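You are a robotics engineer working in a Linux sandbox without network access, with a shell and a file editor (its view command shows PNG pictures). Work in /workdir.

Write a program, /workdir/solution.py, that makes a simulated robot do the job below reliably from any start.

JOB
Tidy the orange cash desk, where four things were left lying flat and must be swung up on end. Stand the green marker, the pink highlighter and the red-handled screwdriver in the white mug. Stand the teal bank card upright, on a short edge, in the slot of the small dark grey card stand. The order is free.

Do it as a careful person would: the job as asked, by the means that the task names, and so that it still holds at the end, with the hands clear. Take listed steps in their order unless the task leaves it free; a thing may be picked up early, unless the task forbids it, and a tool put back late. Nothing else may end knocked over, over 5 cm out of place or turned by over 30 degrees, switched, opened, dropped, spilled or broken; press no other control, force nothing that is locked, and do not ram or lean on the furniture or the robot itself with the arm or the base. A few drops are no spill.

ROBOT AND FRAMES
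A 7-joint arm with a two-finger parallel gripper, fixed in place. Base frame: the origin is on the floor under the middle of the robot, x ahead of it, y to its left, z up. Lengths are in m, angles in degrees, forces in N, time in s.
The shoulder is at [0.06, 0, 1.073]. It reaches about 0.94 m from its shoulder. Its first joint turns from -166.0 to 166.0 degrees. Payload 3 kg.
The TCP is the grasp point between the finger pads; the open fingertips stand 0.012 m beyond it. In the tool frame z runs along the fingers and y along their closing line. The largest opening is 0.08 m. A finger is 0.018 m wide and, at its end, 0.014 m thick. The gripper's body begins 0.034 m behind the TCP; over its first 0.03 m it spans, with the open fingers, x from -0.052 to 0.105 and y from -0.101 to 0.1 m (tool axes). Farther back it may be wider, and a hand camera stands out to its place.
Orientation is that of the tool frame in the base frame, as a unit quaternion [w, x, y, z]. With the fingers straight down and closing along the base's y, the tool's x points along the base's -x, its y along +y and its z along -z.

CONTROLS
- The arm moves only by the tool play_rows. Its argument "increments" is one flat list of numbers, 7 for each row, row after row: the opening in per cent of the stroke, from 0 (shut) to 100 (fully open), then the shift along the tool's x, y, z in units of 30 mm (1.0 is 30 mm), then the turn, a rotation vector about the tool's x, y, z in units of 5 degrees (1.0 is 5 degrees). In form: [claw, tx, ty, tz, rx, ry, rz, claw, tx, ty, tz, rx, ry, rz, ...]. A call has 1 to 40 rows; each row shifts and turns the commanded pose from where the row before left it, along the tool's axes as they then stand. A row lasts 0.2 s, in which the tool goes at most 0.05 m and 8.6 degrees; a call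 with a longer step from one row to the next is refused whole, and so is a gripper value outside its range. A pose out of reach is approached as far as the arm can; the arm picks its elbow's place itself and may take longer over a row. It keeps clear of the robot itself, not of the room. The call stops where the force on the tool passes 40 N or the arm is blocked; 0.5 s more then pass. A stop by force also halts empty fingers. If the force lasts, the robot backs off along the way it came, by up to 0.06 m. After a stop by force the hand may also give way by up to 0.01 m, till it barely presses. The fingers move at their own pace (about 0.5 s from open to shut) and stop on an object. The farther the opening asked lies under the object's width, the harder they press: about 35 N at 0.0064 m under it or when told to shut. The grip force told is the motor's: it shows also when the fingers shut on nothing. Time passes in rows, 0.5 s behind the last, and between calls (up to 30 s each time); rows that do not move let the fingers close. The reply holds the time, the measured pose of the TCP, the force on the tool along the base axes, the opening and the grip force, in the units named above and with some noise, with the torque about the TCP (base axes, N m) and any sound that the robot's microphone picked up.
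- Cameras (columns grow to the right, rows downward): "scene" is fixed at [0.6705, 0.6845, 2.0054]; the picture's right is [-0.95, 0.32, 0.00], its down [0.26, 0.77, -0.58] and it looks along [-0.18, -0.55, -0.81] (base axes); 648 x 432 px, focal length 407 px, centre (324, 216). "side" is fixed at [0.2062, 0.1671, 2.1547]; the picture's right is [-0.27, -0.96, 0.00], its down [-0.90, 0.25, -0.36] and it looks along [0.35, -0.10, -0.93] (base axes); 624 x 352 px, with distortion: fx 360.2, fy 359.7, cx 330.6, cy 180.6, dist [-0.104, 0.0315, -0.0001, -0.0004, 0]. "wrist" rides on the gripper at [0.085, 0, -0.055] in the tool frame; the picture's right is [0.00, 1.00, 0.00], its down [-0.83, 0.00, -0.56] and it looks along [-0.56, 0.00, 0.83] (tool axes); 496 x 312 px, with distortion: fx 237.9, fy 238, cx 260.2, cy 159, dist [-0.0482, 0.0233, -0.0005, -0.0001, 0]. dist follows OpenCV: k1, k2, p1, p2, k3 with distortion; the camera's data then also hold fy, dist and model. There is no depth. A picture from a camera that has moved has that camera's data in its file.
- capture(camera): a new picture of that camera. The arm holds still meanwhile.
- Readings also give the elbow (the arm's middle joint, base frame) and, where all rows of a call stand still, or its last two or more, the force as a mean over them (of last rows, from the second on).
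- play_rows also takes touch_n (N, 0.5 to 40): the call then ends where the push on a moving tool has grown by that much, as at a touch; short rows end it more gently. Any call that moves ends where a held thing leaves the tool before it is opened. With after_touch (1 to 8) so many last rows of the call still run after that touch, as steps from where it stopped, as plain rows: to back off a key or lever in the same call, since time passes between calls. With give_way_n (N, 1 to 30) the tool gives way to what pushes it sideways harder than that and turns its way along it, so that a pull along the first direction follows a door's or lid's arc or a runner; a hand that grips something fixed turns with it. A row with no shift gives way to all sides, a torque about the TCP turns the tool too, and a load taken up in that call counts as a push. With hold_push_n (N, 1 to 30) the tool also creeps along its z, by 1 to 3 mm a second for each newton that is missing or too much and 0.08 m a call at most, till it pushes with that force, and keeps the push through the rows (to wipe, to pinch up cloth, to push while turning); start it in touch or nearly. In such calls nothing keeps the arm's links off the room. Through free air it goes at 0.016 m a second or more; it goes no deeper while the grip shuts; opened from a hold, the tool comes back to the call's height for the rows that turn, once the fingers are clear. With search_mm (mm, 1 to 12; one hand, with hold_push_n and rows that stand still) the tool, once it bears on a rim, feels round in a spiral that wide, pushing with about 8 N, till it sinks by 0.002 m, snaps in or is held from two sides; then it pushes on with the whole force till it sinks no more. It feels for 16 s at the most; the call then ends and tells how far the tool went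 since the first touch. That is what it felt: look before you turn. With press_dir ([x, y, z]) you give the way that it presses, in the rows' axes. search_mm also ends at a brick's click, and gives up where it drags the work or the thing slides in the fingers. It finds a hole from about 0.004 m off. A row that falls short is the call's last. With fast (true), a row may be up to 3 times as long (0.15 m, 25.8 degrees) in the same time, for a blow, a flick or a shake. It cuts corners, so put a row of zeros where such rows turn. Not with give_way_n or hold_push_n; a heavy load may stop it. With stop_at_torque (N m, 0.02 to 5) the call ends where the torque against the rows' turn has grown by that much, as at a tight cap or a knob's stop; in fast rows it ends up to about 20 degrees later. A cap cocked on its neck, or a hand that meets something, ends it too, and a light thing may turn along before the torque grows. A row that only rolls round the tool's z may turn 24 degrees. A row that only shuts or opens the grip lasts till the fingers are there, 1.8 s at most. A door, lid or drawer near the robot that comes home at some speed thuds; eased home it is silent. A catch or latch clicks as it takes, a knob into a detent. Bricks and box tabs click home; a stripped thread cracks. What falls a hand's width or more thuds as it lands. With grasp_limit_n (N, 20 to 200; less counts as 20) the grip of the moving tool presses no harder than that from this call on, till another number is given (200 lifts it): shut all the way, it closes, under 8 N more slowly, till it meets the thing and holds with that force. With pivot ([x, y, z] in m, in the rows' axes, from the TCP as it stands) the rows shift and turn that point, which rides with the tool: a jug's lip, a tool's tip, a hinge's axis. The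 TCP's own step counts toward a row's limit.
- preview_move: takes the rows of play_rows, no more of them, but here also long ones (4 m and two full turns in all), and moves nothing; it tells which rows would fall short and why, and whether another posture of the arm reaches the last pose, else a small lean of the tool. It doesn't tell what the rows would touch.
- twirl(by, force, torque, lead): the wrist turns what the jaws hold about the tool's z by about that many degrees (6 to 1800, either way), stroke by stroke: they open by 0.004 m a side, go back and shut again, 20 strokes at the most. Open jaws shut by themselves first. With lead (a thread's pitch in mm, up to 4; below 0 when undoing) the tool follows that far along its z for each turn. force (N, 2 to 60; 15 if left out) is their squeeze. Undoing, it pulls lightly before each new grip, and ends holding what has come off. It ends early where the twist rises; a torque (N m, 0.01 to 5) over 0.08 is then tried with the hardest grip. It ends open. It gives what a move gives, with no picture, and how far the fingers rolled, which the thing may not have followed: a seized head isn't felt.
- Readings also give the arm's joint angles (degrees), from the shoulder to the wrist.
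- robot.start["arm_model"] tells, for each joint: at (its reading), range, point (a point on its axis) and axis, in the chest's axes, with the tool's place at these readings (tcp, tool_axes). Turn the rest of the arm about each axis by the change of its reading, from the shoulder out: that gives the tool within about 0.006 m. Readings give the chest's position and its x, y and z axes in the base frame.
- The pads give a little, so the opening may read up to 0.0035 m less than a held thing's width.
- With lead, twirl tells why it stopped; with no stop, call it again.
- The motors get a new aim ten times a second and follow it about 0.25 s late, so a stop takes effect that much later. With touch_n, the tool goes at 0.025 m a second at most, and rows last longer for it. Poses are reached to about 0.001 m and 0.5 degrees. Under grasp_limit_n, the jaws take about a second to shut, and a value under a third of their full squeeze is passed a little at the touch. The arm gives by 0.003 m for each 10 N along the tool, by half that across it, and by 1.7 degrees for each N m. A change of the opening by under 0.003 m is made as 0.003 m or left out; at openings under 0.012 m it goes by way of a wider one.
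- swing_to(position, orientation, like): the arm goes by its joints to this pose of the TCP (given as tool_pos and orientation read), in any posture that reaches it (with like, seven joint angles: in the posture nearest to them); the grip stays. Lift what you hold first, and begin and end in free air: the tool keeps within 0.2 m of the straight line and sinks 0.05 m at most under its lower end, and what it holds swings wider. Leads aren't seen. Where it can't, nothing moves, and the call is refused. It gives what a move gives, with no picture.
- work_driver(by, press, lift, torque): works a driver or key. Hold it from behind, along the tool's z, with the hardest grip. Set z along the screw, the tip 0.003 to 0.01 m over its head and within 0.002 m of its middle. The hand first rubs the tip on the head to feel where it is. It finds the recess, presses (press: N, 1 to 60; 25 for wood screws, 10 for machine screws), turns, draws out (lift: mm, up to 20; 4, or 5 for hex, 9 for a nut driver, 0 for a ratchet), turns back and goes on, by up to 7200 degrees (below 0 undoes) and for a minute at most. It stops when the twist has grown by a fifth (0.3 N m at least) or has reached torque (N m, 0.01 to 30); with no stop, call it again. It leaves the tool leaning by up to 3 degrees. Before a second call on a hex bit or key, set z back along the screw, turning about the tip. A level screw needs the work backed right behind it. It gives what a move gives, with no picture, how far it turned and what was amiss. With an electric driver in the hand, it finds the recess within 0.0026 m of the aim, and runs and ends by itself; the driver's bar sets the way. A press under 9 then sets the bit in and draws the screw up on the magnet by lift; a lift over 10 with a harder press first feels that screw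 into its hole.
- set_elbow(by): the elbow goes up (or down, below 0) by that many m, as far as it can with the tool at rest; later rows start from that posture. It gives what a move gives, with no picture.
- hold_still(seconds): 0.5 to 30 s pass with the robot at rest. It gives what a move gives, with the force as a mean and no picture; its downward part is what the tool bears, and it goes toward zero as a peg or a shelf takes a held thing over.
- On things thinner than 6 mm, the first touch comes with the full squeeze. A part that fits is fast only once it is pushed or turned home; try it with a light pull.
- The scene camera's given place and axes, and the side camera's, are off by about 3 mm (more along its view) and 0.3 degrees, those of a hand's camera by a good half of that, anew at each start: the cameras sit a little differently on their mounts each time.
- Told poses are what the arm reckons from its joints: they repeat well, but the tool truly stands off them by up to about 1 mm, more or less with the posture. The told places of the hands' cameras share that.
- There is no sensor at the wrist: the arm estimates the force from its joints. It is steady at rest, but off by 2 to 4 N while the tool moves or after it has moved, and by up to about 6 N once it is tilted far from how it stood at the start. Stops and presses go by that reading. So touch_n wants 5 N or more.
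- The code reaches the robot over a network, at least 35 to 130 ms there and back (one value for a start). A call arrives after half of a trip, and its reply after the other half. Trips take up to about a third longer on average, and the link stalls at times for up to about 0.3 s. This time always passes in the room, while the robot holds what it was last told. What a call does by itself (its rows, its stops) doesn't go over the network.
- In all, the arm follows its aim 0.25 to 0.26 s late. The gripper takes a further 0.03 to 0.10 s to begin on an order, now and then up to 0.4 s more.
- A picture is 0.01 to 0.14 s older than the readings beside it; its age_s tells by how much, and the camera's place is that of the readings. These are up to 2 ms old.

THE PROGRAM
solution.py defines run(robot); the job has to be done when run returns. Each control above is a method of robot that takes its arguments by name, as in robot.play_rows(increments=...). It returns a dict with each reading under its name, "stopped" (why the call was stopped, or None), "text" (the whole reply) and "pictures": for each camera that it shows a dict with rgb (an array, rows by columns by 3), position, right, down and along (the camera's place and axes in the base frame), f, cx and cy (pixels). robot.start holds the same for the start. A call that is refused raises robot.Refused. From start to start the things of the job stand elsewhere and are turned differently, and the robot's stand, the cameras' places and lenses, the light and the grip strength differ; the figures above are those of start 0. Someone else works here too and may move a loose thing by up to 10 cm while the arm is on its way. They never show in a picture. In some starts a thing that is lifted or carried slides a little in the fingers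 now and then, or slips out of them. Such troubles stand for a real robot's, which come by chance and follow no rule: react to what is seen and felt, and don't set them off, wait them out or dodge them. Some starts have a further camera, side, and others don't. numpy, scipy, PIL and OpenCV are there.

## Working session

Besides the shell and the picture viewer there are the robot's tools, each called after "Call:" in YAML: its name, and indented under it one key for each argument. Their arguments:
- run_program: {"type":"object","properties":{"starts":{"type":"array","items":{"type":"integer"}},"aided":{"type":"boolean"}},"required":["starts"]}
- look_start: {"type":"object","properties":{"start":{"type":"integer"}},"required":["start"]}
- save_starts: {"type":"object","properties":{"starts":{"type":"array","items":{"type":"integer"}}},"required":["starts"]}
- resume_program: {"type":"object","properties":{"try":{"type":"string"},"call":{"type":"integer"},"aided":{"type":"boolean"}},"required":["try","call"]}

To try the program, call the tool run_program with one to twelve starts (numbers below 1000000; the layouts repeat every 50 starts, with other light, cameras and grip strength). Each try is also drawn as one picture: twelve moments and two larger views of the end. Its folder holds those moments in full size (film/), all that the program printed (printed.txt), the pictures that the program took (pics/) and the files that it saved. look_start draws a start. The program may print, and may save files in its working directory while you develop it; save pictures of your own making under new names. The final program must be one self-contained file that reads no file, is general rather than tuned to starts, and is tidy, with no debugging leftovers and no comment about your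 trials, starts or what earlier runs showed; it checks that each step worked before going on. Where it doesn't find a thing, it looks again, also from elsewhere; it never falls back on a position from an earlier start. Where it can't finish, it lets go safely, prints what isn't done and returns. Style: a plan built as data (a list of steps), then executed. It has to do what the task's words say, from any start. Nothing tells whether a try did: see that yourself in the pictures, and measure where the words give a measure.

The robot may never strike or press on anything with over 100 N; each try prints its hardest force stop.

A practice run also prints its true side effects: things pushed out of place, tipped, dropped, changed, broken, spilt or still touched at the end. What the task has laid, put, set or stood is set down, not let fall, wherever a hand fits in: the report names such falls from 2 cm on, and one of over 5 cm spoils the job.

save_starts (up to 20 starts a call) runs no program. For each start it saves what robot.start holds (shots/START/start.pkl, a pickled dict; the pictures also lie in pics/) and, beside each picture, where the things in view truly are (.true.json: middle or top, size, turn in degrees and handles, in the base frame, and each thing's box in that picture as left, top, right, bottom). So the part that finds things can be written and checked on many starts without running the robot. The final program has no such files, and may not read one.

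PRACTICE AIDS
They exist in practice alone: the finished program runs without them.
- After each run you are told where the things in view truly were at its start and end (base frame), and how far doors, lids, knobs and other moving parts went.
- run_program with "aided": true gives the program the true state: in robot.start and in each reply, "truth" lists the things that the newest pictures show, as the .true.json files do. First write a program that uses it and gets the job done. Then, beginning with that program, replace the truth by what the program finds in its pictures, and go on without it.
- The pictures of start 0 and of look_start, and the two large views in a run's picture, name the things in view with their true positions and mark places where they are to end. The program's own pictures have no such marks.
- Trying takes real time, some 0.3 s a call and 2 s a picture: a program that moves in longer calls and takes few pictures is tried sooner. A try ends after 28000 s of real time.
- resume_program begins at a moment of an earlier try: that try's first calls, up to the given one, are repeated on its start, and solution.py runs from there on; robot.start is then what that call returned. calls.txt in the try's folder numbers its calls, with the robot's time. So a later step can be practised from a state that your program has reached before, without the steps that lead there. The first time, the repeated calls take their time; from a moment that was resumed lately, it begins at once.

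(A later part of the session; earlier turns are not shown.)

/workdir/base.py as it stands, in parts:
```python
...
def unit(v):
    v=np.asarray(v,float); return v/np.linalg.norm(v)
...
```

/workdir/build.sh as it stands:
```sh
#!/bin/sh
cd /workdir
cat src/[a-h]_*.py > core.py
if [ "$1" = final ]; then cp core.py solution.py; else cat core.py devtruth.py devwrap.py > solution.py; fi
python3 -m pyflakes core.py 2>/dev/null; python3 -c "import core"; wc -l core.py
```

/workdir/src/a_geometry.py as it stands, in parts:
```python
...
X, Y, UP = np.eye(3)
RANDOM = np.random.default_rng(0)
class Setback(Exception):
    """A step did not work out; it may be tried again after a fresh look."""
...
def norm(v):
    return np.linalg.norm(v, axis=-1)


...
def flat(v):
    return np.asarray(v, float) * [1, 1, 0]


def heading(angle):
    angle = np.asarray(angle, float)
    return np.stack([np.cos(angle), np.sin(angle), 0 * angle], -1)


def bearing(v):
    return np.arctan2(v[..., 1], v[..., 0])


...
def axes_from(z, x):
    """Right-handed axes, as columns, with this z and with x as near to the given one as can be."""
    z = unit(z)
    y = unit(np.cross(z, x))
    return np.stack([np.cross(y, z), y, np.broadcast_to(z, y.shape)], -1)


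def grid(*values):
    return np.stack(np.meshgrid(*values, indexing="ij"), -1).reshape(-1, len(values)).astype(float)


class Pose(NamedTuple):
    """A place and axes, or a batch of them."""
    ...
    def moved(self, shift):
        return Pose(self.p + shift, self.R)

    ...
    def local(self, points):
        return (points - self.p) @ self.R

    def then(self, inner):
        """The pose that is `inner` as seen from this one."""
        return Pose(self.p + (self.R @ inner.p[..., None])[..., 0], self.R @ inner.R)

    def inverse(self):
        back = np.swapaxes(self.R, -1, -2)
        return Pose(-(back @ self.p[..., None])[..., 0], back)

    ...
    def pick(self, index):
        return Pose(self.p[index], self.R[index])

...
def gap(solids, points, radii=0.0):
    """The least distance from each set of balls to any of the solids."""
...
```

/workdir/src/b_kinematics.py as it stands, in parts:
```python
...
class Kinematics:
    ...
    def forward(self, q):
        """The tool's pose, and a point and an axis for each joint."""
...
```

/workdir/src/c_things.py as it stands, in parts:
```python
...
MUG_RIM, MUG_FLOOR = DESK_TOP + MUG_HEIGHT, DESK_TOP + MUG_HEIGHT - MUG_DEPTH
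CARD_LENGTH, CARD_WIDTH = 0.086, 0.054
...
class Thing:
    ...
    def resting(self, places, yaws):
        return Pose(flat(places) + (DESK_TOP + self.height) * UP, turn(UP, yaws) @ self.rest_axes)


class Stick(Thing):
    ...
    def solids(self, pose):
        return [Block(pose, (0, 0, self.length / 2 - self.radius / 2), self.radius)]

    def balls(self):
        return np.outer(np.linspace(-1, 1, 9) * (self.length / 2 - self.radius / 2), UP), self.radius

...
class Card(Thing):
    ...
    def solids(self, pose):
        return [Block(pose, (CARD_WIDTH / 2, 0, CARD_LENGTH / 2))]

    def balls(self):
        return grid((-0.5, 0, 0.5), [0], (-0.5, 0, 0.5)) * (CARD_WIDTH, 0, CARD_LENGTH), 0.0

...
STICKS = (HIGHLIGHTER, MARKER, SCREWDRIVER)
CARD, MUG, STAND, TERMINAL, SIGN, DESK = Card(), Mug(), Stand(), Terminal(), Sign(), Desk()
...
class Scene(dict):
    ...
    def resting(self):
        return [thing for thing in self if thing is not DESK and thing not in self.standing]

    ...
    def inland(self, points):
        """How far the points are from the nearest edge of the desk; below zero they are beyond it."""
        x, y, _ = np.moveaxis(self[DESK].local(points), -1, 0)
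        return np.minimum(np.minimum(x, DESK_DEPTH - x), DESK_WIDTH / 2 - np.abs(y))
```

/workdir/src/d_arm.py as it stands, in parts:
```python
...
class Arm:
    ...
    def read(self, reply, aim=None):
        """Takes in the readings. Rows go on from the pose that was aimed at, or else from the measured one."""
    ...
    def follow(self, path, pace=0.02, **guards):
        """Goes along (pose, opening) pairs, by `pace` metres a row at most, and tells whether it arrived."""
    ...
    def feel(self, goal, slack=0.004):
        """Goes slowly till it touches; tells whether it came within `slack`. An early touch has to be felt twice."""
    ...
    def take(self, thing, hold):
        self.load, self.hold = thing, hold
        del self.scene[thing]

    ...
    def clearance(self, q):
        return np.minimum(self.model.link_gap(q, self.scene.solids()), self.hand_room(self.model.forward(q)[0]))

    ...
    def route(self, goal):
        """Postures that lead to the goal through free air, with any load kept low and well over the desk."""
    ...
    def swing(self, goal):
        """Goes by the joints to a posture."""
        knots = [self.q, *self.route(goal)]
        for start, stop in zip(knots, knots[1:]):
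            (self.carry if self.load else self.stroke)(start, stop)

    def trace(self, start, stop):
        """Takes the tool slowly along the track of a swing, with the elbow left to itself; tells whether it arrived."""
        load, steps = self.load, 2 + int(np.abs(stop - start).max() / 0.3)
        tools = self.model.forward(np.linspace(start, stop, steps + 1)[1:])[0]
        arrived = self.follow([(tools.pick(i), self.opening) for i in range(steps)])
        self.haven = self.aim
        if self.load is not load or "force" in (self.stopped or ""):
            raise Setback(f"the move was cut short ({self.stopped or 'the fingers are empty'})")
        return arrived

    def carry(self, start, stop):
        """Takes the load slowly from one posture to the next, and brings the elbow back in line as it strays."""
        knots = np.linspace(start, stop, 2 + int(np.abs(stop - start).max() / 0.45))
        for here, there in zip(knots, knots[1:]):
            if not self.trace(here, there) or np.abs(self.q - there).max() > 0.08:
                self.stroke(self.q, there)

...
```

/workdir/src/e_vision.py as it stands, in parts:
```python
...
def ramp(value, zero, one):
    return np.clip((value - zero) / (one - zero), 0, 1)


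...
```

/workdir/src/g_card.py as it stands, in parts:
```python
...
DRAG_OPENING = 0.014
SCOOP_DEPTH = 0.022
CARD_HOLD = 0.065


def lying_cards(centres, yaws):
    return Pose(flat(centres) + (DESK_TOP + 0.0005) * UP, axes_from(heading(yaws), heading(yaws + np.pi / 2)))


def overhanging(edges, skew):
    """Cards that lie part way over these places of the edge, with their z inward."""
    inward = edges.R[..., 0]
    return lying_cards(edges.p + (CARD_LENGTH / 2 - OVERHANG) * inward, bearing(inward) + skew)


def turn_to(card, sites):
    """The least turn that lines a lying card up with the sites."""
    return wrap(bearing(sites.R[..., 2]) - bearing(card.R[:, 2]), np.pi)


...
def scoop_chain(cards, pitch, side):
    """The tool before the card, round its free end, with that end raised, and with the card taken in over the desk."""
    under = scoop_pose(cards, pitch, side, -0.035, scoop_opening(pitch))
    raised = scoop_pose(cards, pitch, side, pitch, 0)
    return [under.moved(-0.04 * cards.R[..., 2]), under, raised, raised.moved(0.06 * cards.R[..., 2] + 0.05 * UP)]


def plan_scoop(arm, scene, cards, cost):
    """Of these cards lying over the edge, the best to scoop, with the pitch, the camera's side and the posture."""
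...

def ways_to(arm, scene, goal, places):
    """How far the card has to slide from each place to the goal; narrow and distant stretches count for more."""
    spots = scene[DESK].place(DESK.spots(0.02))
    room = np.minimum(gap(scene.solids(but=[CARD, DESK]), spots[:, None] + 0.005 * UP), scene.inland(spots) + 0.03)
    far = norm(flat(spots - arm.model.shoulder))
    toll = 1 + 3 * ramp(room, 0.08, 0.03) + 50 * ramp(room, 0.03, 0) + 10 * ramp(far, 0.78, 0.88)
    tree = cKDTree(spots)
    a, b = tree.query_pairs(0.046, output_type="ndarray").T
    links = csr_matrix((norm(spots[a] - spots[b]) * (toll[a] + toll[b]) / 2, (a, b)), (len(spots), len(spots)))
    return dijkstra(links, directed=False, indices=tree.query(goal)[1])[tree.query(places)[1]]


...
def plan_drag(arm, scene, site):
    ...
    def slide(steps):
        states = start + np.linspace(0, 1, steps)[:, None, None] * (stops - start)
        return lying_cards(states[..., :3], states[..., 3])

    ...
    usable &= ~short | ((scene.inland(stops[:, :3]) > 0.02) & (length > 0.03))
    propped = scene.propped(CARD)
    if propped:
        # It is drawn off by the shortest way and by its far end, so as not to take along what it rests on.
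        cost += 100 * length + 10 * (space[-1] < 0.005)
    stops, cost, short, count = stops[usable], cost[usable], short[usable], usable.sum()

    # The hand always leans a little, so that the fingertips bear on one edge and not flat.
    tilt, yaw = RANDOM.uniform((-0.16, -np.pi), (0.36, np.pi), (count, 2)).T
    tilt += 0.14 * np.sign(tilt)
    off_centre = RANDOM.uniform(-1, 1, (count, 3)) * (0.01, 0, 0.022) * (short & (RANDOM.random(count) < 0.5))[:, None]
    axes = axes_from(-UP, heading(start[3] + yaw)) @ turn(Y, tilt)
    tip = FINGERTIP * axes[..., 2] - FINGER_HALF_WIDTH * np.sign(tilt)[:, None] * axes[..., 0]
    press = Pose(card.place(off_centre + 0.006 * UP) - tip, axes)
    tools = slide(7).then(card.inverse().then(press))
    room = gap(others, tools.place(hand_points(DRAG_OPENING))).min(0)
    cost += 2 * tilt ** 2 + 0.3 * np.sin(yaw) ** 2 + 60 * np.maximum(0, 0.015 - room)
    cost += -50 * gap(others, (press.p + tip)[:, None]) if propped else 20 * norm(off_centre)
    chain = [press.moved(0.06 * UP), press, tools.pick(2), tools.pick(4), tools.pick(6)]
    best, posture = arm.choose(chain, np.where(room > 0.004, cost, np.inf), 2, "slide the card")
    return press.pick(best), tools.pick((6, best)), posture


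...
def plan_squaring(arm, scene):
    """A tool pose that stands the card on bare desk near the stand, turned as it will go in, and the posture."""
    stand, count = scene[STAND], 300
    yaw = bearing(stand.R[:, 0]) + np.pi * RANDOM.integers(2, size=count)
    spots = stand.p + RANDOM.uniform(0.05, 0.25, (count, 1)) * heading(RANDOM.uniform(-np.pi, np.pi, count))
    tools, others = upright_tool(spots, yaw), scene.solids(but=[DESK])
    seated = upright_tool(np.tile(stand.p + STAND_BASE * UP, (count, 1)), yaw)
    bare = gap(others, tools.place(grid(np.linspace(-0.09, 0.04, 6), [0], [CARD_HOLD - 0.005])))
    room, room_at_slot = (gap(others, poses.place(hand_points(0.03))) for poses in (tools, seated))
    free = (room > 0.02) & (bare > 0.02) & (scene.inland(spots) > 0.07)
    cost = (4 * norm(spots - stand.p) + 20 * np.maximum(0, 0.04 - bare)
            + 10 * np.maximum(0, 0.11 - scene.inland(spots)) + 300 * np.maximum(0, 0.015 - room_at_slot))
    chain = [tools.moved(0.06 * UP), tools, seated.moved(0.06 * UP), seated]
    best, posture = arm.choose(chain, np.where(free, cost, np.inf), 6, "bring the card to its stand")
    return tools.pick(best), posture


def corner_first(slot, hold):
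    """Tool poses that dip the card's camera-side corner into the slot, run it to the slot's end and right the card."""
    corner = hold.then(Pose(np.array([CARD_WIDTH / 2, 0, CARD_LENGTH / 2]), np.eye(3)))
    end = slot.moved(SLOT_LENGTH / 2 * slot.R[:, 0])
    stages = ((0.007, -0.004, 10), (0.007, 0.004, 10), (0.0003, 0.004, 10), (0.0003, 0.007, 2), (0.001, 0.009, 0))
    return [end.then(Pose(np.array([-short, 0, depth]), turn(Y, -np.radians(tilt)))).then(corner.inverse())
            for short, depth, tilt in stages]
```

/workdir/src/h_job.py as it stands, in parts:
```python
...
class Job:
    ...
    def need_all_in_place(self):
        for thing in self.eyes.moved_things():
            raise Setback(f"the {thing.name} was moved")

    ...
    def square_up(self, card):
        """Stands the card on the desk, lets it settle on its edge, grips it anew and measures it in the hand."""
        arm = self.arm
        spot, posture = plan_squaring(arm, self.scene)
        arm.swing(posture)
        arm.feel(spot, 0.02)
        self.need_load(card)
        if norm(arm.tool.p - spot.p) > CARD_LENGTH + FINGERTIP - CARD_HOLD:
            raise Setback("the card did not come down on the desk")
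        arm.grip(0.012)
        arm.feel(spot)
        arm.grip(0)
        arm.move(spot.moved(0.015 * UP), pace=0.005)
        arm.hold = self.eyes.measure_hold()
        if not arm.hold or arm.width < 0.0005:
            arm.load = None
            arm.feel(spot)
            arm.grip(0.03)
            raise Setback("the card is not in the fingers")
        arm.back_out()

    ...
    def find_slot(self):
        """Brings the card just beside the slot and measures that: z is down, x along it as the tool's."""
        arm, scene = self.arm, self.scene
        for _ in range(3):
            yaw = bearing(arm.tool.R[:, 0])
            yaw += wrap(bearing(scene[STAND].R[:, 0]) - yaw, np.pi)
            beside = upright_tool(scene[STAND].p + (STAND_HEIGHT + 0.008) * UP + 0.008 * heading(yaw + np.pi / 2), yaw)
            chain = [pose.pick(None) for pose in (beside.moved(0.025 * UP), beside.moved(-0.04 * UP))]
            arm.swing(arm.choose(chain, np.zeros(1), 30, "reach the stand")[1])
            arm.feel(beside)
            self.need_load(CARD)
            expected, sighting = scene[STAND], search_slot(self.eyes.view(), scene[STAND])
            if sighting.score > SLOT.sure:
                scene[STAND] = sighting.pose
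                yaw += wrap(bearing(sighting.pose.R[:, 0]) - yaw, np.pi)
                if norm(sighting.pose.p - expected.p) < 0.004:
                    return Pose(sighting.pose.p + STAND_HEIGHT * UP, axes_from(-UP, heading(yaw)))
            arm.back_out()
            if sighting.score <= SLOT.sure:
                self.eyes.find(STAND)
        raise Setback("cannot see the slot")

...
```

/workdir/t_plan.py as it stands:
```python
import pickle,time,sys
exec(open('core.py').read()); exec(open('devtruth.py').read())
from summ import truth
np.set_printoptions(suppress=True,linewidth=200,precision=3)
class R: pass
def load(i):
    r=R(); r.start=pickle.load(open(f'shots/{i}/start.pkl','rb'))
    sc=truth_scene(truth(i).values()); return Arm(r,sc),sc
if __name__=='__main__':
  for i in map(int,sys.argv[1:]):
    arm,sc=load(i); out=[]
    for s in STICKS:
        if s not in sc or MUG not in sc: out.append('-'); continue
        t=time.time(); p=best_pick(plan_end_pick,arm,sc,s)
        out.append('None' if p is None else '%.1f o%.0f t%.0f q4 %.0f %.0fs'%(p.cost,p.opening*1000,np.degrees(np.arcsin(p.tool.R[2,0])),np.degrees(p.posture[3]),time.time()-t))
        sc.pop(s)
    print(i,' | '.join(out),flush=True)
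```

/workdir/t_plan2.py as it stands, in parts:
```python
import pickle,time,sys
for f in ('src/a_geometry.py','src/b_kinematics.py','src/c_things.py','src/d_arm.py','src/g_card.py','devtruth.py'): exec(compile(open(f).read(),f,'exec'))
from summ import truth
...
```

```bash
cd /workdir && rm -rf src_bak2 && cp -r src src_bak2 && cat > edit.py <<'E'
def sub(p,pairs):
    s=open(p).read()
    for old,new in pairs:
        assert s.count(old)==1,(p,old)
        s=s.replace(old,new)
    open(p,'w').write(s)
def between(p,a,b):
    s=open(p).read(); return s[s.index(a):s.index(b)]
E
python3 - <<'E'
from edit import *
p='src/g_card.py'
sub(p,[(between(p,'def ways_to','    tilt, yaw = RANDOM.uniform((-0.16'),'''class Lanes:
    """The shortest ways for the card over the desk to one goal; narrow and distant stretches count for more."""

    def __init__(self, arm, scene, goal):
        spots = scene[DESK].place(DESK.spots(0.02))
        space = gap(scene.solids(but=[CARD, DESK]), spots[:, None] + 0.005 * UP)
        room, far = np.minimum(space, scene.inland(spots) + 0.03), norm(flat(spots - arm.model.shoulder))
        toll = 1 + 3 * ramp(room, 0.08, 0.03) + 50 * ramp(room, 0.03, 0) + 10 * ramp(far, 0.78, 0.88)
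        self.tree = cKDTree(spots)
        a, b = self.tree.query_pairs(0.046, output_type="ndarray").T
        links = csr_matrix((norm(spots[a] - spots[b]) * (toll[a] + toll[b]) / 2, (a, b)), (len(spots), len(spots)))
        self.lengths, self.onward = dijkstra(links, False, self.tree.query(goal)[1], return_predecessors=True)

    def length_from(self, places):
        return self.lengths[self.tree.query(places)[1]]

    def way_from(self, place):
        way = [self.tree.query(place)[1]]
        while self.onward[way[-1]] >= 0:
            way.append(self.onward[way[-1]])
        return self.tree.data[way]


def scoop_site(arm, scene):
    """Over which place of the edge the card should lie to be scooped, and how far askew."""
    card, edges = scene[CARD], scene.edges()
    ways = 2 * norm(edges.p - card.p) + Lanes(arm, scene, card.p).length_from(edges.p) ** 2
    place, skew = grid(np.arange(len(ways)), np.radians([-20, -10, 0, 10, 20])).T
    place = place.astype(int)
    sites = overhanging(edges.pick(place), skew)
    cramped = ramp(gap(scene.solids(but=[CARD, DESK]), sites.place(CARD.balls()[0])), 0.045, 0.005)
    best = plan_scoop(arm, scene, sites, ways[place] + np.abs(skew) + 0.2 * np.abs(turn_to(card, sites)) + cramped)[0]
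    return place[best], skew[best]


def slides(start, stop, steps):
    """The card's poses on straight slides between states, each a place and a yaw."""
    states = start + np.linspace(0, 1, steps)[:, None, None] * (stop - start)
    return lying_cards(states[..., :3], states[..., 3])


def judge_slides(start, stop, solids):
    """The card's room along the slides, and by how much they turn it more than it will follow in so short a way."""
    outline = grid(np.linspace(-0.5, 0.5, 3) * CARD_WIDTH, [0.005], np.linspace(-0.5, 0.5, 4) * CARD_LENGTH)
    change = stop - start
    excess = np.maximum(0, np.abs(change[:, 3]) - 10 * norm(change[:, :3]) - 0.03)
    return gap(solids, slides(start, stop, 12).place(outline)), excess


def plan_drag(arm, scene, site):
    """Tool poses that slide the card under the fingertips to the site, or a good part of the way, and the posture."""
    card, others = scene[CARD], scene.solids(but=[CARD, DESK])
    start = np.append(card.p, bearing(card.R[:, 2]))
    goal = np.append(site.p, start[3] + turn_to(card, site))
    stops = start + RANDOM.normal(size=(3000, 4)) * (0.15, 0.15, 0, 0.7) * RANDOM.random((3000, 1))
    stops[:200] = goal
    space, excess = judge_slides(start, stops, others)
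    later_space, later_excess = judge_slides(stops, goal, others)
    length, short = norm((stops - start) * (1, 1, 0, 0.06)), (stops != goal).any(1)
    rest = Lanes(arm, scene, site.p).length_from(stops[:, :3]) + 0.06 * np.abs(goal[3] - stops[:, 3])
    cost = 4 * length + 10 * rest + 15 * excess + short * (1.5 + 8 * later_excess + 2 * (later_space.min(0) < 0.006))
    usable = space.min(0) > np.minimum(0.004, space[0] - 0.001)
    usable &= ~short | ((scene.inland(stops[:, :3]) > 0.02) & (length > 0.03))
    propped = scene.propped(CARD)
    if propped:
        # It is drawn off by the shortest way and by its far end, so as not to take along what it rests on.
        cost += 100 * length + 10 * (space[-1] < 0.005)
    stops, cost, short, count = stops[usable], cost[usable], short[usable], usable.sum()

    # The hand always leans a little, so that the fingertips bear on one edge and not flat.
'''),
("    tools = slide(7).then(","    tools = slides(start, stops, 7).then("),
("    chain = [tools.moved(0.06 * UP), tools, seated.moved(0.06 * UP), seated]\n","    chain = [tools.moved(LOW_CARRY * UP), tools, seated.moved(0.06 * UP), seated]\n"),
("CARD_HOLD = 0.065\n","CARD_HOLD = 0.065\nLOW_CARRY = 0.04\n"),
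('''def corner_first(''','''def plan_low_carry(arm, scene, spot, posture):
    """Tool poses that lead the upright card round the things to above its spot, and the posture to begin in."""
    here = arm.tool.then(arm.hold).p
    places = Lanes(arm, scene, spot.p).way_from(here)[:-1]
    way = [spot.moved(LOW_CARRY * UP)]
    for place in places[::-1]:
        tool = way[0].moved(flat(place - way[0].p))
        earlier, reached = arm.model.inverse(tool, posture)
        if not reached[0] or arm.clearance(earlier)[0] < 0.01 or norm(flat(place - here)) < 0.07:
            break
        way, posture = [tool, *way], earlier[0]
    return way, posture


def corner_first('''),
])
p='src/d_arm.py'
sub(p,[(between(p,'    def trace(','    def carry('),'''    def glide(self, poses):
        """Takes the tool slowly through free poses, with the elbow left to itself, and tells whether it arrived."""
        load = self.load
        arrived = self.follow([(pose, self.opening) for pose in poses])
        self.haven = self.aim
        if self.load is not load or "force" in (self.stopped or ""):
            raise Setback(f"the move was cut short ({self.stopped or 'the fingers are empty'})")
        return arrived

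    def trace(self, start, stop):
        """Glides along the tool's track in a swing from one posture to the next."""
        steps = 2 + int(np.abs(stop - start).max() / 0.3)
        tools = self.model.forward(np.linspace(start, stop, steps + 1)[1:])[0]
        return self.glide([tools.pick(i) for i in range(steps)])

''')])
p='src/h_job.py'
sub(p,[('''        spot, posture = plan_squaring(arm, self.scene)
        arm.swing(posture)
        arm.feel(spot, 0.02)
''','''        spot, posture = plan_squaring(arm, self.scene)
        way, first_posture = plan_low_carry(arm, self.scene, spot, posture)
        arm.swing(first_posture)
        self.need_all_in_place()
        if not arm.glide(way):
            arm.swing(posture)
        arm.feel(spot, 0.02)
'''),
("Stands the card on the desk, lets it settle on its edge, grips it anew and measures it in the hand.","Carries the card low to near the stand, lets it settle on its edge there, grips it anew and measures it."),
("(beside.moved(0.025 * UP), beside.moved(-0.04 * UP))","(beside.moved(0.015 * UP), beside.moved(-0.04 * UP))"),
])
E
grep -n -B2 -A3 "always leans" src/g_card.py; ./build.sh
cat > t_mc6.py <<'E'
from t_plan import *
rng=np.random.default_rng(int(sys.argv[1])); C=Counter()
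for n in range(int(sys.argv[2])):
    i=rng.integers(40); arm,sc=load(i)
    if len(sc)<9: continue
    for o in STICKS:
        out=heading(rng.uniform(-3,3)); ax=unit(0.2*out+UP)
        sc[o]=Pose(flat(sc[MUG].p)+0.008*out+MUG_FLOOR*UP+o.length/2*ax,axes_from(ax,X)); sc.standing.add(o)
    for _ in range(500 if n%3 else 0):
        lo,hi=((0.03,-0.45,0),(0.25,-0.28,0)) if n%3==1 else ((0.1,-0.4,0),(0.42,0.1,0))
        pose=CARD.resting(sc[DESK].place(rng.uniform(lo,hi))[0],rng.uniform(-3,3))
        if gap(sc.solids(but=[CARD,DESK,*STICKS]),pose.place(CARD.balls()[0]))>0: sc[CARD]=pose; break
    t0=time.process_time(); out=[]; head=f'{i} '+str(sc[DESK].local(sc[CARD].p)[:2].round(2))
    try:
        site=None; arm.opening=DRAG_OPENING; k=0
        for k in range(10):
            site=site or scoop_site(arm,sc); goal=overhanging(sc.edges().pick(site[0]),site[1]); sc[CARD]=lying_cards(sc[CARD].p,bearing(goal.R[:,2])-turn_to(sc[CARD],goal))
            if norm(goal.p-sc[CARD].p)<0.002: break
            a,b,q=plan_drag(arm,sc,goal); sc[CARD]=b.then(a.inverse().then(sc[CARD]))
        else: out.append('FAIL')
        out.append(f'{k} drags to {sc[DESK].local(goal.p)[:2].round(2)}')
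        _,pitch,side,q=plan_scoop(arm,sc,sc[CARD].pick(None),np.zeros(1)); ch=scoop_chain(sc[CARD],pitch,side)
        for c in ch: q=arm.model.inverse(c,q)[0][0]
        arm.q,arm.tool,arm.opening=q,ch[-1],0; arm.take(CARD,Pose(0.04*UP,np.eye(3))); spot,q=plan_squaring(arm,sc)
        way,q0=plan_low_carry(arm,sc,spot,q); kn=np.array([arm.q,*arm.route(q0)])
        qs=np.vstack([np.linspace(a,b,6) for a,b in zip(kn,kn[1:])]); tr=arm.model.forward(qs)[0].then(arm.hold).p
        out.append(f'way {len(way)} from {sc[DESK].local(way[0].p)[:2].round(2)} to {sc[DESK].local(spot.p)[:2].round(2)} top {tr[:,2].max()-1.11:.2f} inl {sc.inland(tr).min():.2f} dq {np.degrees(np.abs(q0-arm.q).max()):.0f}')
    except Setback as e: out.append('FAIL '+str(e))
    print(head,*out,'%.0fs'%(time.process_time()-t0),flush=True)
E
(OMP_NUM_THREADS=1 python3 t_mc6.py 1 24 > v/a.txt 2>&1 & OMP_NUM_THREADS=1 python3 t_mc6.py 2 24 > v/b.txt 2>&1; wait); cat v/a.txt v/b.txt
```

```text
128-    stops, cost, short, count = stops[usable], cost[usable], short[usable], usable.sum()
129-
130:    # The hand always leans a little, so that the fingertips bear on one edge and not flat.
131-    tilt, yaw = RANDOM.uniform((-0.16, -np.pi), (0.36, np.pi), (count, 2)).T
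132-    tilt += 0.14 * np.sign(tilt)
133-    off_centre = RANDOM.uniform(-1, 1, (count, 3)) * (0.01, 0, 0.022) * (short & (RANDOM.random(count) < 0.5))[:, None]
1831 core.py
18 [0.06 0.12] 1 drags to [0.01 0.08] way 16 from [ 0.25 -0.04] to [ 0.19 -0.36] top 0.17 inl 0.08 dq 98 5s
20 [ 0.23 -0.44] 2 drags to [ 0.26 -0.46] way 1 from [ 0.2  -0.36] to [ 0.2  -0.36] top 0.09 inl 0.09 dq 105 6s
14 [0.18 0.02] 1 drags to [0.01 0.11] way 19 from [0.19 0.02] to [ 0.19 -0.37] top 0.11 inl 0.09 dq 115 5s
2 [0.06 0.12] 1 drags to [0.01 0.36] way 14 from [ 0.27 -0.  ] to [ 0.22 -0.36] top 0.12 inl 0.09 dq 113 4s
2 [ 0.22 -0.37] 1 drags to [ 0.26 -0.46] way 1 from [ 0.19 -0.36] to [ 0.19 -0.36] top 0.14 inl 0.09 dq 105 3s
27 [ 0.24 -0.11] 1 drags to [0.01 0.11] way 15 from [ 0.23 -0.02] to [ 0.23 -0.36] top 0.11 inl 0.09 dq 113 4s
18 [0.06 0.12] 1 drags to [0.01 0.08] way 16 from [ 0.25 -0.04] to [ 0.19 -0.37] top 0.14 inl 0.08 dq 98 5s
36 [ 0.21 -0.44] 1 drags to [ 0.22 -0.46] way 1 from [ 0.19 -0.36] to [ 0.19 -0.36] top 0.14 inl 0.09 dq 106 4s
5 [ 0.23 -0.4 ] 2 drags to [ 0.22 -0.46] way 1 from [ 0.19 -0.35] to [ 0.19 -0.35] top 0.11 inl 0.09 dq 106 6s
15 [0.06 0.12] 1 drags to [0.01 0.16] way 20 from [0.19 0.02] to [ 0.18 -0.38] top 0.11 inl 0.09 dq 124 5s
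0 [ 0.05 -0.41] FAIL 9 drags to [ 0.22 -0.46] way 2 from [ 0.19 -0.32] to [ 0.18 -0.35] top 0.21 inl 0.04 dq 108 11s
29 [ 0.31 -0.17] 2 drags to [ 0.22 -0.46] way 1 from [ 0.18 -0.36] to [ 0.18 -0.36] top 0.11 inl 0.09 dq 107 6s
27 [0.06 0.12] 1 drags to [0.01 0.11] way 17 from [ 0.23 -0.02] to [ 0.19 -0.37] top 0.12 inl 0.09 dq 114 5s
29 [ 0.23 -0.33] 1 drags to [ 0.22 -0.46] way 1 from [ 0.17 -0.35] to [ 0.17 -0.35] top 0.16 inl 0.09 dq 106 4s
3 [ 0.35 -0.25] 2 drags to [ 0.3  -0.46] way 3 from [ 0.23 -0.36] to [ 0.19 -0.36] top 0.19 inl 0.09 dq 102 6s
19 [0.06 0.12] 1 drags to [0.01 0.08] way 16 from [ 0.25 -0.04] to [ 0.19 -0.35] top 0.14 inl 0.08 dq 98 4s
29 [ 0.03 -0.37] FAIL 9 drags to [ 0.22 -0.46] way 1 from [ 0.17 -0.34] to [ 0.17 -0.34] top 0.17 inl 0.03 dq 128 11s
11 [0.18 0.02] 1 drags to [0.01 0.11] way 18 from [ 0.21 -0.  ] to [ 0.19 -0.36] top 0.10 inl 0.09 dq 121 6s
28 [0.06 0.12] 1 drags to [0.01 0.13] way 16 from [ 0.21 -0.1 ] to [ 0.19 -0.38] top 0.30 inl 0.05 dq 120 5s
25 [ 0.06 -0.41] FAIL 9 drags to [ 0.22 -0.46] way 12 from [ 0.05 -0.44] to [ 0.3 -0.3] top 0.07 inl -0.02 dq 48 10s
27 [ 0.29 -0.26] 2 drags to [ 0.3  -0.46] way 3 from [ 0.23 -0.36] to [ 0.18 -0.36] top 0.17 inl 0.09 dq 103 5s
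31 [0.06 0.12] 1 drags to [0.01 0.08] way 20 from [0.19 0.02] to [ 0.18 -0.36] top 0.12 inl 0.09 dq 114 5s
21 [ 0.24 -0.42] 1 drags to [ 0.22 -0.46] way 1 from [ 0.21 -0.36] to [ 0.21 -0.36] top 0.15 inl 0.09 dq 106 4s
30 [0.24 0.08] 1 drags to [0.01 0.03] way 8 from [ 0.33 -0.26] to [ 0.18 -0.37] top 0.12 inl 0.08 dq 88 5s
33 [0.06 0.12] 1 drags to [0.01 0.08] way 7 from [ 0.33 -0.26] to [ 0.2  -0.38] top 0.14 inl 0.09 dq 86 5s
10 [ 0.04 -0.4 ] FAIL 9 drags to [ 0.22 -0.46] FAIL found no way to scoop up the card 10s
10 [0.3  0.08] 1 drags to [0.01 0.08] way 17 from [ 0.23 -0.02] to [ 0.19 -0.35] top 0.12 inl 0.09 dq 111 4s
6 [0.06 0.12] 1 drags to [0.01 0.06] way 8 from [ 0.33 -0.26] to [ 0.19 -0.35] top 0.18 inl 0.09 dq 90 4s
27 [ 0.22 -0.38] 1 drags to [ 0.22 -0.46] way 1 from [ 0.21 -0.37] to [ 0.21 -0.37] top 0.20 inl 0.09 dq 108 4s
35 [ 0.11 -0.05] 1 drags to [0.01 0.03] way 17 from [ 0.15 -0.02] to [ 0.18 -0.36] top 0.09 inl 0.08 dq 99 5s
12 [0.06 0.12] 1 drags to [0.01 0.06] way 15 from [ 0.23 -0.06] to [ 0.19 -0.38] top 0.19 inl 0.08 dq 97 5s
33 [ 0.03 -0.31] 2 drags to [ 0.06 -0.46] way 7 from [ 0.09 -0.46] to [ 0.19 -0.36] top 0.17 inl 0.01 dq 116 4s
21 [ 0.34 -0.11] 1 drags to [0.01 0.06] way 16 from [ 0.21 -0.02] to [ 0.22 -0.36] top 0.10 inl 0.08 dq 107 5s
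19 [0.06 0.12] 1 drags to [0.01 0.06] way 15 from [ 0.25 -0.04] to [ 0.2  -0.36] top 0.13 inl 0.08 dq 98 4s
39 [ 0.2  -0.45] 2 drags to [ 0.22 -0.46] way 1 from [ 0.19 -0.36] to [ 0.19 -0.36] top 0.08 inl 0.09 dq 108 5s
22 [ 0.41 -0.18] 1 drags to [ 0.26 -0.46] way 2 from [ 0.19 -0.34] to [ 0.17 -0.34] top 0.31 inl 0.09 dq 106 5s
29 [0.06 0.12] 1 drags to [0.01 0.11] way 20 from [0.19 0.02] to [ 0.18 -0.35] top 0.11 inl 0.09 dq 120 5s
15 [ 0.24 -0.44] 1 drags to [ 0.22 -0.46] way 1 from [ 0.18 -0.36] to [ 0.18 -0.36] top 0.13 inl 0.09 dq 106 4s
38 [0.31 0.05] 1 drags to [0.01 0.06] way 17 from [ 0.21 -0.02] to [ 0.19 -0.36] top 0.12 inl 0.08 dq 99 6s
30 [0.06 0.12] 1 drags to [0.01 0.06] way 8 from [ 0.33 -0.26] to [ 0.19 -0.36] top 0.18 inl 0.09 dq 88 5s
38 [ 0.2  -0.38] 1 drags to [ 0.26 -0.46] way 1 from [ 0.18 -0.37] to [ 0.18 -0.37] top 0.09 inl 0.09 dq 104 4s
3 [ 0.28 -0.04] 1 drags to [0.01 0.08] way 17 from [ 0.21 -0.  ] to [ 0.21 -0.37] top 0.10 inl 0.09 dq 112 6s
22 [0.06 0.12] 1 drags to [0.01 0.06] way 16 from [ 0.23 -0.02] to [ 0.21 -0.35] top 0.10 inl 0.09 dq 112 5s
11 [ 0.24 -0.41] 1 drags to [ 0.22 -0.46] way 1 from [ 0.19 -0.36] to [ 0.19 -0.36] top 0.10 inl 0.09 dq 105 4s
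15 [ 0.3  -0.05] 1 drags to [0.01 0.08] way 18 from [ 0.19 -0.  ] to [ 0.19 -0.36] top 0.12 inl 0.09 dq 113 5s
27 [0.06 0.12] 1 drags to [0.01 0.11] way 17 from [ 0.23 -0.02] to [ 0.2  -0.34] top 0.11 inl 0.09 dq 113 5s
0 [ 0.18 -0.37] 2 drags to [ 0.22 -0.46] way 1 from [ 0.2  -0.35] to [ 0.2  -0.35] top 0.10 inl 0.09 dq 103 5s
38 [0.12 0.01] 1 drags to [0.01 0.08] way 18 from [ 0.23 -0.02] to [ 0.18 -0.36] top 0.12 inl 0.09 dq 109 5s
```

```bash
cd /workdir && wc -l src/*.py && cat src/g_card.py
```

```text
  140 src/a_geometry.py
  107 src/b_kinematics.py
  295 src/c_things.py
  237 src/d_arm.py
  391 src/e_vision.py
  151 src/f_sticks.py
  190 src/g_card.py
  320 src/h_job.py
 1831 total
# ---------------------------------------------------------------- planning for the card

OVERHANG = 0.029
DRAG_OPENING = 0.014
SCOOP_DEPTH = 0.022
CARD_HOLD = 0.065
LOW_CARRY = 0.04


def lying_cards(centres, yaws):
    return Pose(flat(centres) + (DESK_TOP + 0.0005) * UP, axes_from(heading(yaws), heading(yaws + np.pi / 2)))


def overhanging(edges, skew):
    """Cards that lie part way over these places of the edge, with their z inward."""
    inward = edges.R[..., 0]
    return lying_cards(edges.p + (CARD_LENGTH / 2 - OVERHANG) * inward, bearing(inward) + skew)


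def turn_to(card, sites):
    """The least turn that lines a lying card up with the sites."""
    return wrap(bearing(sites.R[..., 2]) - bearing(card.R[:, 2]), np.pi)


def scoop_opening(pitch):
    """An opening that lets the upper fingertip pass over the card."""
    return (0.013 + SCOOP_DEPTH * np.sin(pitch)) / np.cos(pitch)


def scoop_pose(cards, pitch, side, raised, opening):
    """The pitched tool with its lower pad under the card's free end, which is raised about the other end."""
    pitch, side, raised, opening = (np.asarray(value)[..., None] for value in (pitch, side, raised, opening))
    inward = cards.R[..., 2]
    along, normal = np.cos(pitch) * inward - np.sin(pitch) * UP, np.sin(pitch) * inward + np.cos(pitch) * UP
    free_end = cards.p + CARD_LENGTH * ((0.5 - np.cos(raised)) * inward + np.sin(raised) * UP)
    return Pose(free_end + opening / 2 * normal + (SCOOP_DEPTH - FINGERTIP) * along,
                axes_from(along, side * cards.R[..., 0]))


def scoop_chain(cards, pitch, side):
    """The tool before the card, round its free end, with that end raised, and with the card taken in over the desk."""
    under = scoop_pose(cards, pitch, side, -0.035, scoop_opening(pitch))
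    raised = scoop_pose(cards, pitch, side, pitch, 0)
    return [under.moved(-0.04 * cards.R[..., 2]), under, raised, raised.moved(0.06 * cards.R[..., 2] + 0.05 * UP)]


def plan_scoop(arm, scene, cards, cost):
    """Of these cards lying over the edge, the best to scoop, with the pitch, the camera's side and the posture."""
    index, pitch, side = grid(np.arange(len(cost)), np.radians([24, 30, 36, 42, 48]), (-1, 1)).T
    index = index.astype(int)
    chain = scoop_chain(cards.pick(index), pitch, side)
    points, solids = hand_points(0.04), scene.solids(but=[CARD])
    room = np.minimum.reduce([gap(solids, poses.place(points[40:])) for poses in chain])
    outline = cards.pick(index).place(grid((-0.027, 0, 0.027), [0.005], np.linspace(-0.04, 0.09, 6)))
    free = (room > 0.007) & (gap(scene.solids(but=[CARD, DESK]), outline) > 0.005)
    cost = np.where(free, cost[index] + 4 * (pitch - 0.4) ** 2 + 50 * np.maximum(0, 0.02 - room), np.inf)
    best, posture = arm.choose(chain, cost, 1 + 1200 // max(30, free.sum()), "scoop up the card")
    return index[best], pitch[best], side[best], posture


class Lanes:
    """The shortest ways for the card over the desk to one goal; narrow and distant stretches count for more."""

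    def __init__(self, arm, scene, goal):
        spots = scene[DESK].place(DESK.spots(0.02))
        space = gap(scene.solids(but=[CARD, DESK]), spots[:, None] + 0.005 * UP)
        room, far = np.minimum(space, scene.inland(spots) + 0.03), norm(flat(spots - arm.model.shoulder))
        toll = 1 + 3 * ramp(room, 0.08, 0.03) + 50 * ramp(room, 0.03, 0) + 10 * ramp(far, 0.78, 0.88)
        self.tree = cKDTree(spots)
        a, b = self.tree.query_pairs(0.046, output_type="ndarray").T
        links = csr_matrix((norm(spots[a] - spots[b]) * (toll[a] + toll[b]) / 2, (a, b)), (len(spots), len(spots)))
        self.lengths, self.onward = dijkstra(links, False, self.tree.query(goal)[1], return_predecessors=True)

    def length_from(self, places):
        return self.lengths[self.tree.query(places)[1]]

    def way_from(self, place):
        way = [self.tree.query(place)[1]]
        while self.onward[way[-1]] >= 0:
            way.append(self.onward[way[-1]])
        return self.tree.data[way]


def scoop_site(arm, scene):
    """Over which place of the edge the card should lie to be scooped, and how far askew."""
    card, edges = scene[CARD], scene.edges()
    ways = 2 * norm(edges.p - card.p) + Lanes(arm, scene, card.p).length_from(edges.p) ** 2
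    place, skew = grid(np.arange(len(ways)), np.radians([-20, -10, 0, 10, 20])).T
    place = place.astype(int)
    sites = overhanging(edges.pick(place), skew)
    cramped = ramp(gap(scene.solids(but=[CARD, DESK]), sites.place(CARD.balls()[0])), 0.045, 0.005)
    best = plan_scoop(arm, scene, sites, ways[place] + np.abs(skew) + 0.2 * np.abs(turn_to(card, sites)) + cramped)[0]
    return place[best], skew[best]


def slides(start, stop, steps):
    """The card's poses on straight slides between states, each a place and a yaw."""
    states = start + np.linspace(0, 1, steps)[:, None, None] * (stop - start)
    return lying_cards(states[..., :3], states[..., 3])


def judge_slides(start, stop, solids):
    """The card's room along the slides, and by how much they turn it more than it will follow in so short a way."""
    outline = grid(np.linspace(-0.5, 0.5, 3) * CARD_WIDTH, [0.005], np.linspace(-0.5, 0.5, 4) * CARD_LENGTH)
    change = stop - start
    excess = np.maximum(0, np.abs(change[:, 3]) - 10 * norm(change[:, :3]) - 0.03)
    return gap(solids, slides(start, stop, 12).place(outline)), excess


def plan_drag(arm, scene, site):
    """Tool poses that slide the card under the fingertips to the site, or a good part of the way, and the posture."""
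    card, others = scene[CARD], scene.solids(but=[CARD, DESK])
    start = np.append(card.p, bearing(card.R[:, 2]))
    goal = np.append(site.p, start[3] + turn_to(card, site))
    stops = start + RANDOM.normal(size=(3000, 4)) * (0.15, 0.15, 0, 0.7) * RANDOM.random((3000, 1))
    stops[:200] = goal
    space, excess = judge_slides(start, stops, others)
    later_space, later_excess = judge_slides(stops, goal, others)
    length, short = norm((stops - start) * (1, 1, 0, 0.06)), (stops != goal).any(1)
    rest = Lanes(arm, scene, site.p).length_from(stops[:, :3]) + 0.06 * np.abs(goal[3] - stops[:, 3])
    cost = 4 * length + 10 * rest + 15 * excess + short * (1.5 + 8 * later_excess + 2 * (later_space.min(0) < 0.006))
    usable = space.min(0) > np.minimum(0.004, space[0] - 0.001)
    usable &= ~short | ((scene.inland(stops[:, :3]) > 0.02) & (length > 0.03))
    propped = scene.propped(CARD)
    if propped:
        # It is drawn off by the shortest way and by its far end, so as not to take along what it rests on.
        cost += 100 * length + 10 * (space[-1] < 0.005)
    stops, cost, short, count = stops[usable], cost[usable], short[usable], usable.sum()

    # The hand always leans a little, so that the fingertips bear on one edge and not flat.
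    tilt, yaw = RANDOM.uniform((-0.16, -np.pi), (0.36, np.pi), (count, 2)).T
    tilt += 0.14 * np.sign(tilt)
    off_centre = RANDOM.uniform(-1, 1, (count, 3)) * (0.01, 0, 0.022) * (short & (RANDOM.random(count) < 0.5))[:, None]
    axes = axes_from(-UP, heading(start[3] + yaw)) @ turn(Y, tilt)
    tip = FINGERTIP * axes[..., 2] - FINGER_HALF_WIDTH * np.sign(tilt)[:, None] * axes[..., 0]
    press = Pose(card.place(off_centre + 0.006 * UP) - tip, axes)
    tools = slides(start, stops, 7).then(card.inverse().then(press))
    room = gap(others, tools.place(hand_points(DRAG_OPENING))).min(0)
    cost += 2 * tilt ** 2 + 0.3 * np.sin(yaw) ** 2 + 60 * np.maximum(0, 0.015 - room)
    cost += -50 * gap(others, (press.p + tip)[:, None]) if propped else 20 * norm(off_centre)
    chain = [press.moved(0.06 * UP), press, tools.pick(2), tools.pick(4), tools.pick(6)]
    best, posture = arm.choose(chain, np.where(room > 0.004, cost, np.inf), 2, "slide the card")
    return press.pick(best), tools.pick((6, best)), posture


def upright_tool(place, yaw):
    """The tool pointing down, holding an upright card whose lower edge has its middle at this place."""
    return Pose(place + CARD_HOLD * UP, axes_from(-UP, heading(yaw)))


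def plan_squaring(arm, scene):
    """A tool pose that stands the card on bare desk near the stand, turned as it will go in, and the posture."""
    stand, count = scene[STAND], 300
    yaw = bearing(stand.R[:, 0]) + np.pi * RANDOM.integers(2, size=count)
    spots = stand.p + RANDOM.uniform(0.05, 0.25, (count, 1)) * heading(RANDOM.uniform(-np.pi, np.pi, count))
    tools, others = upright_tool(spots, yaw), scene.solids(but=[DESK])
    seated = upright_tool(np.tile(stand.p + STAND_BASE * UP, (count, 1)), yaw)
    bare = gap(others, tools.place(grid(np.linspace(-0.09, 0.04, 6), [0], [CARD_HOLD - 0.005])))
    room, room_at_slot = (gap(others, poses.place(hand_points(0.03))) for poses in (tools, seated))
    free = (room > 0.02) & (bare > 0.02) & (scene.inland(spots) > 0.07)
    cost = (4 * norm(spots - stand.p) + 20 * np.maximum(0, 0.04 - bare)
            + 10 * np.maximum(0, 0.11 - scene.inland(spots)) + 300 * np.maximum(0, 0.015 - room_at_slot))
    chain = [tools.moved(LOW_CARRY * UP), tools, seated.moved(0.06 * UP), seated]
    best, posture = arm.choose(chain, np.where(free, cost, np.inf), 6, "bring the card to its stand")
    return tools.pick(best), posture


def plan_low_carry(arm, scene, spot, posture):
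    """Tool poses that lead the upright card round the things to above its spot, and the posture to begin in."""
    here = arm.tool.then(arm.hold).p
    places = Lanes(arm, scene, spot.p).way_from(here)[:-1]
    way = [spot.moved(LOW_CARRY * UP)]
    for place in places[::-1]:
        tool = way[0].moved(flat(place - way[0].p))
        earlier, reached = arm.model.inverse(tool, posture)
        if not reached[0] or arm.clearance(earlier)[0] < 0.01 or norm(flat(place - here)) < 0.07:
            break
        way, posture = [tool, *way], earlier[0]
    return way, posture


def corner_first(slot, hold):
    """Tool poses that dip the card's camera-side corner into the slot, run it to the slot's end and right the card."""
    corner = hold.then(Pose(np.array([CARD_WIDTH / 2, 0, CARD_LENGTH / 2]), np.eye(3)))
    end = slot.moved(SLOT_LENGTH / 2 * slot.R[:, 0])
    stages = ((0.007, -0.004, 10), (0.007, 0.004, 10), (0.0003, 0.004, 10), (0.0003, 0.007, 2), (0.001, 0.009, 0))
    return [end.then(Pose(np.array([-short, 0, depth]), turn(Y, -np.radians(tilt)))).then(corner.inverse())
            for short, depth, tilt in stages]
```

```bash
cd /workdir && cat t_mc6.py && cat build.sh && cat brief.sh
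```

```text
from t_plan import *
rng=np.random.default_rng(int(sys.argv[1])); C=Counter()
for n in range(int(sys.argv[2])):
    i=rng.integers(40); arm,sc=load(i)
    if len(sc)<9: continue
    for o in STICKS:
        out=heading(rng.uniform(-3,3)); ax=unit(0.2*out+UP)
        sc[o]=Pose(flat(sc[MUG].p)+0.008*out+MUG_FLOOR*UP+o.length/2*ax,axes_from(ax,X)); sc.standing.add(o)
    for _ in range(500 if n%3 else 0):
        lo,hi=((0.03,-0.45,0),(0.25,-0.28,0)) if n%3==1 else ((0.1,-0.4,0),(0.42,0.1,0))
        pose=CARD.resting(sc[DESK].place(rng.uniform(lo,hi))[0],rng.uniform(-3,3))
        if gap(sc.solids(but=[CARD,DESK,*STICKS]),pose.place(CARD.balls()[0]))>0: sc[CARD]=pose; break
    t0=time.process_time(); out=[]; head=f'{i} '+str(sc[DESK].local(sc[CARD].p)[:2].round(2))
    try:
        site=None; arm.opening=DRAG_OPENING; k=0
        for k in range(10):
            site=site or scoop_site(arm,sc); goal=overhanging(sc.edges().pick(site[0]),site[1]); sc[CARD]=lying_cards(sc[CARD].p,bearing(goal.R[:,2])-turn_to(sc[CARD],goal))
            if norm(goal.p-sc[CARD].p)<0.002: break
            a,b,q=plan_drag(arm,sc,goal); sc[CARD]=b.then(a.inverse().then(sc[CARD]))
        else: out.append('FAIL')
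        out.append(f'{k} drags to {sc[DESK].local(goal.p)[:2].round(2)}')
        _,pitch,side,q=plan_scoop(arm,sc,sc[CARD].pick(None),np.zeros(1)); ch=scoop_chain(sc[CARD],pitch,side)
        for c in ch: q=arm.model.inverse(c,q)[0][0]
        arm.q,arm.tool,arm.opening=q,ch[-1],0; arm.take(CARD,Pose(0.04*UP,np.eye(3))); spot,q=plan_squaring(arm,sc)
        way,q0=plan_low_carry(arm,sc,spot,q); kn=np.array([arm.q,*arm.route(q0)])
        qs=np.vstack([np.linspace(a,b,6) for a,b in zip(kn,kn[1:])]); tr=arm.model.forward(qs)[0].then(arm.hold).p
        out.append(f'way {len(way)} from {sc[DESK].local(way[0].p)[:2].round(2)} to {sc[DESK].local(spot.p)[:2].round(2)} top {tr[:,2].max()-1.11:.2f} inl {sc.inland(tr).min():.2f} dq {np.degrees(np.abs(q0-arm.q).max()):.0f}')
    except Setback as e: out.append('FAIL '+str(e))
    print(head,*out,'%.0fs'%(time.process_time()-t0),flush=True)
#!/bin/sh
cd /workdir
cat src/[a-h]_*.py > core.py
if [ "$1" = final ]; then cp core.py solution.py; else cat core.py devtruth.py devwrap.py > solution.py; fi
python3 -m pyflakes core.py 2>/dev/null; python3 -c "import core"; wc -l core.py
#!/bin/sh
for d in "$@"; do echo "== $d"; grep -vE "^[0-9]+s cpu|^    (found|in mug|in hand|grasp|touch|scoop|slot|edge|\[[ -]*[0-9])" $d/out.txt | grep -v "hand off\] \[.* -[12][0-9]\.\] 0.00[01]" | cut -c1-170; done
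```

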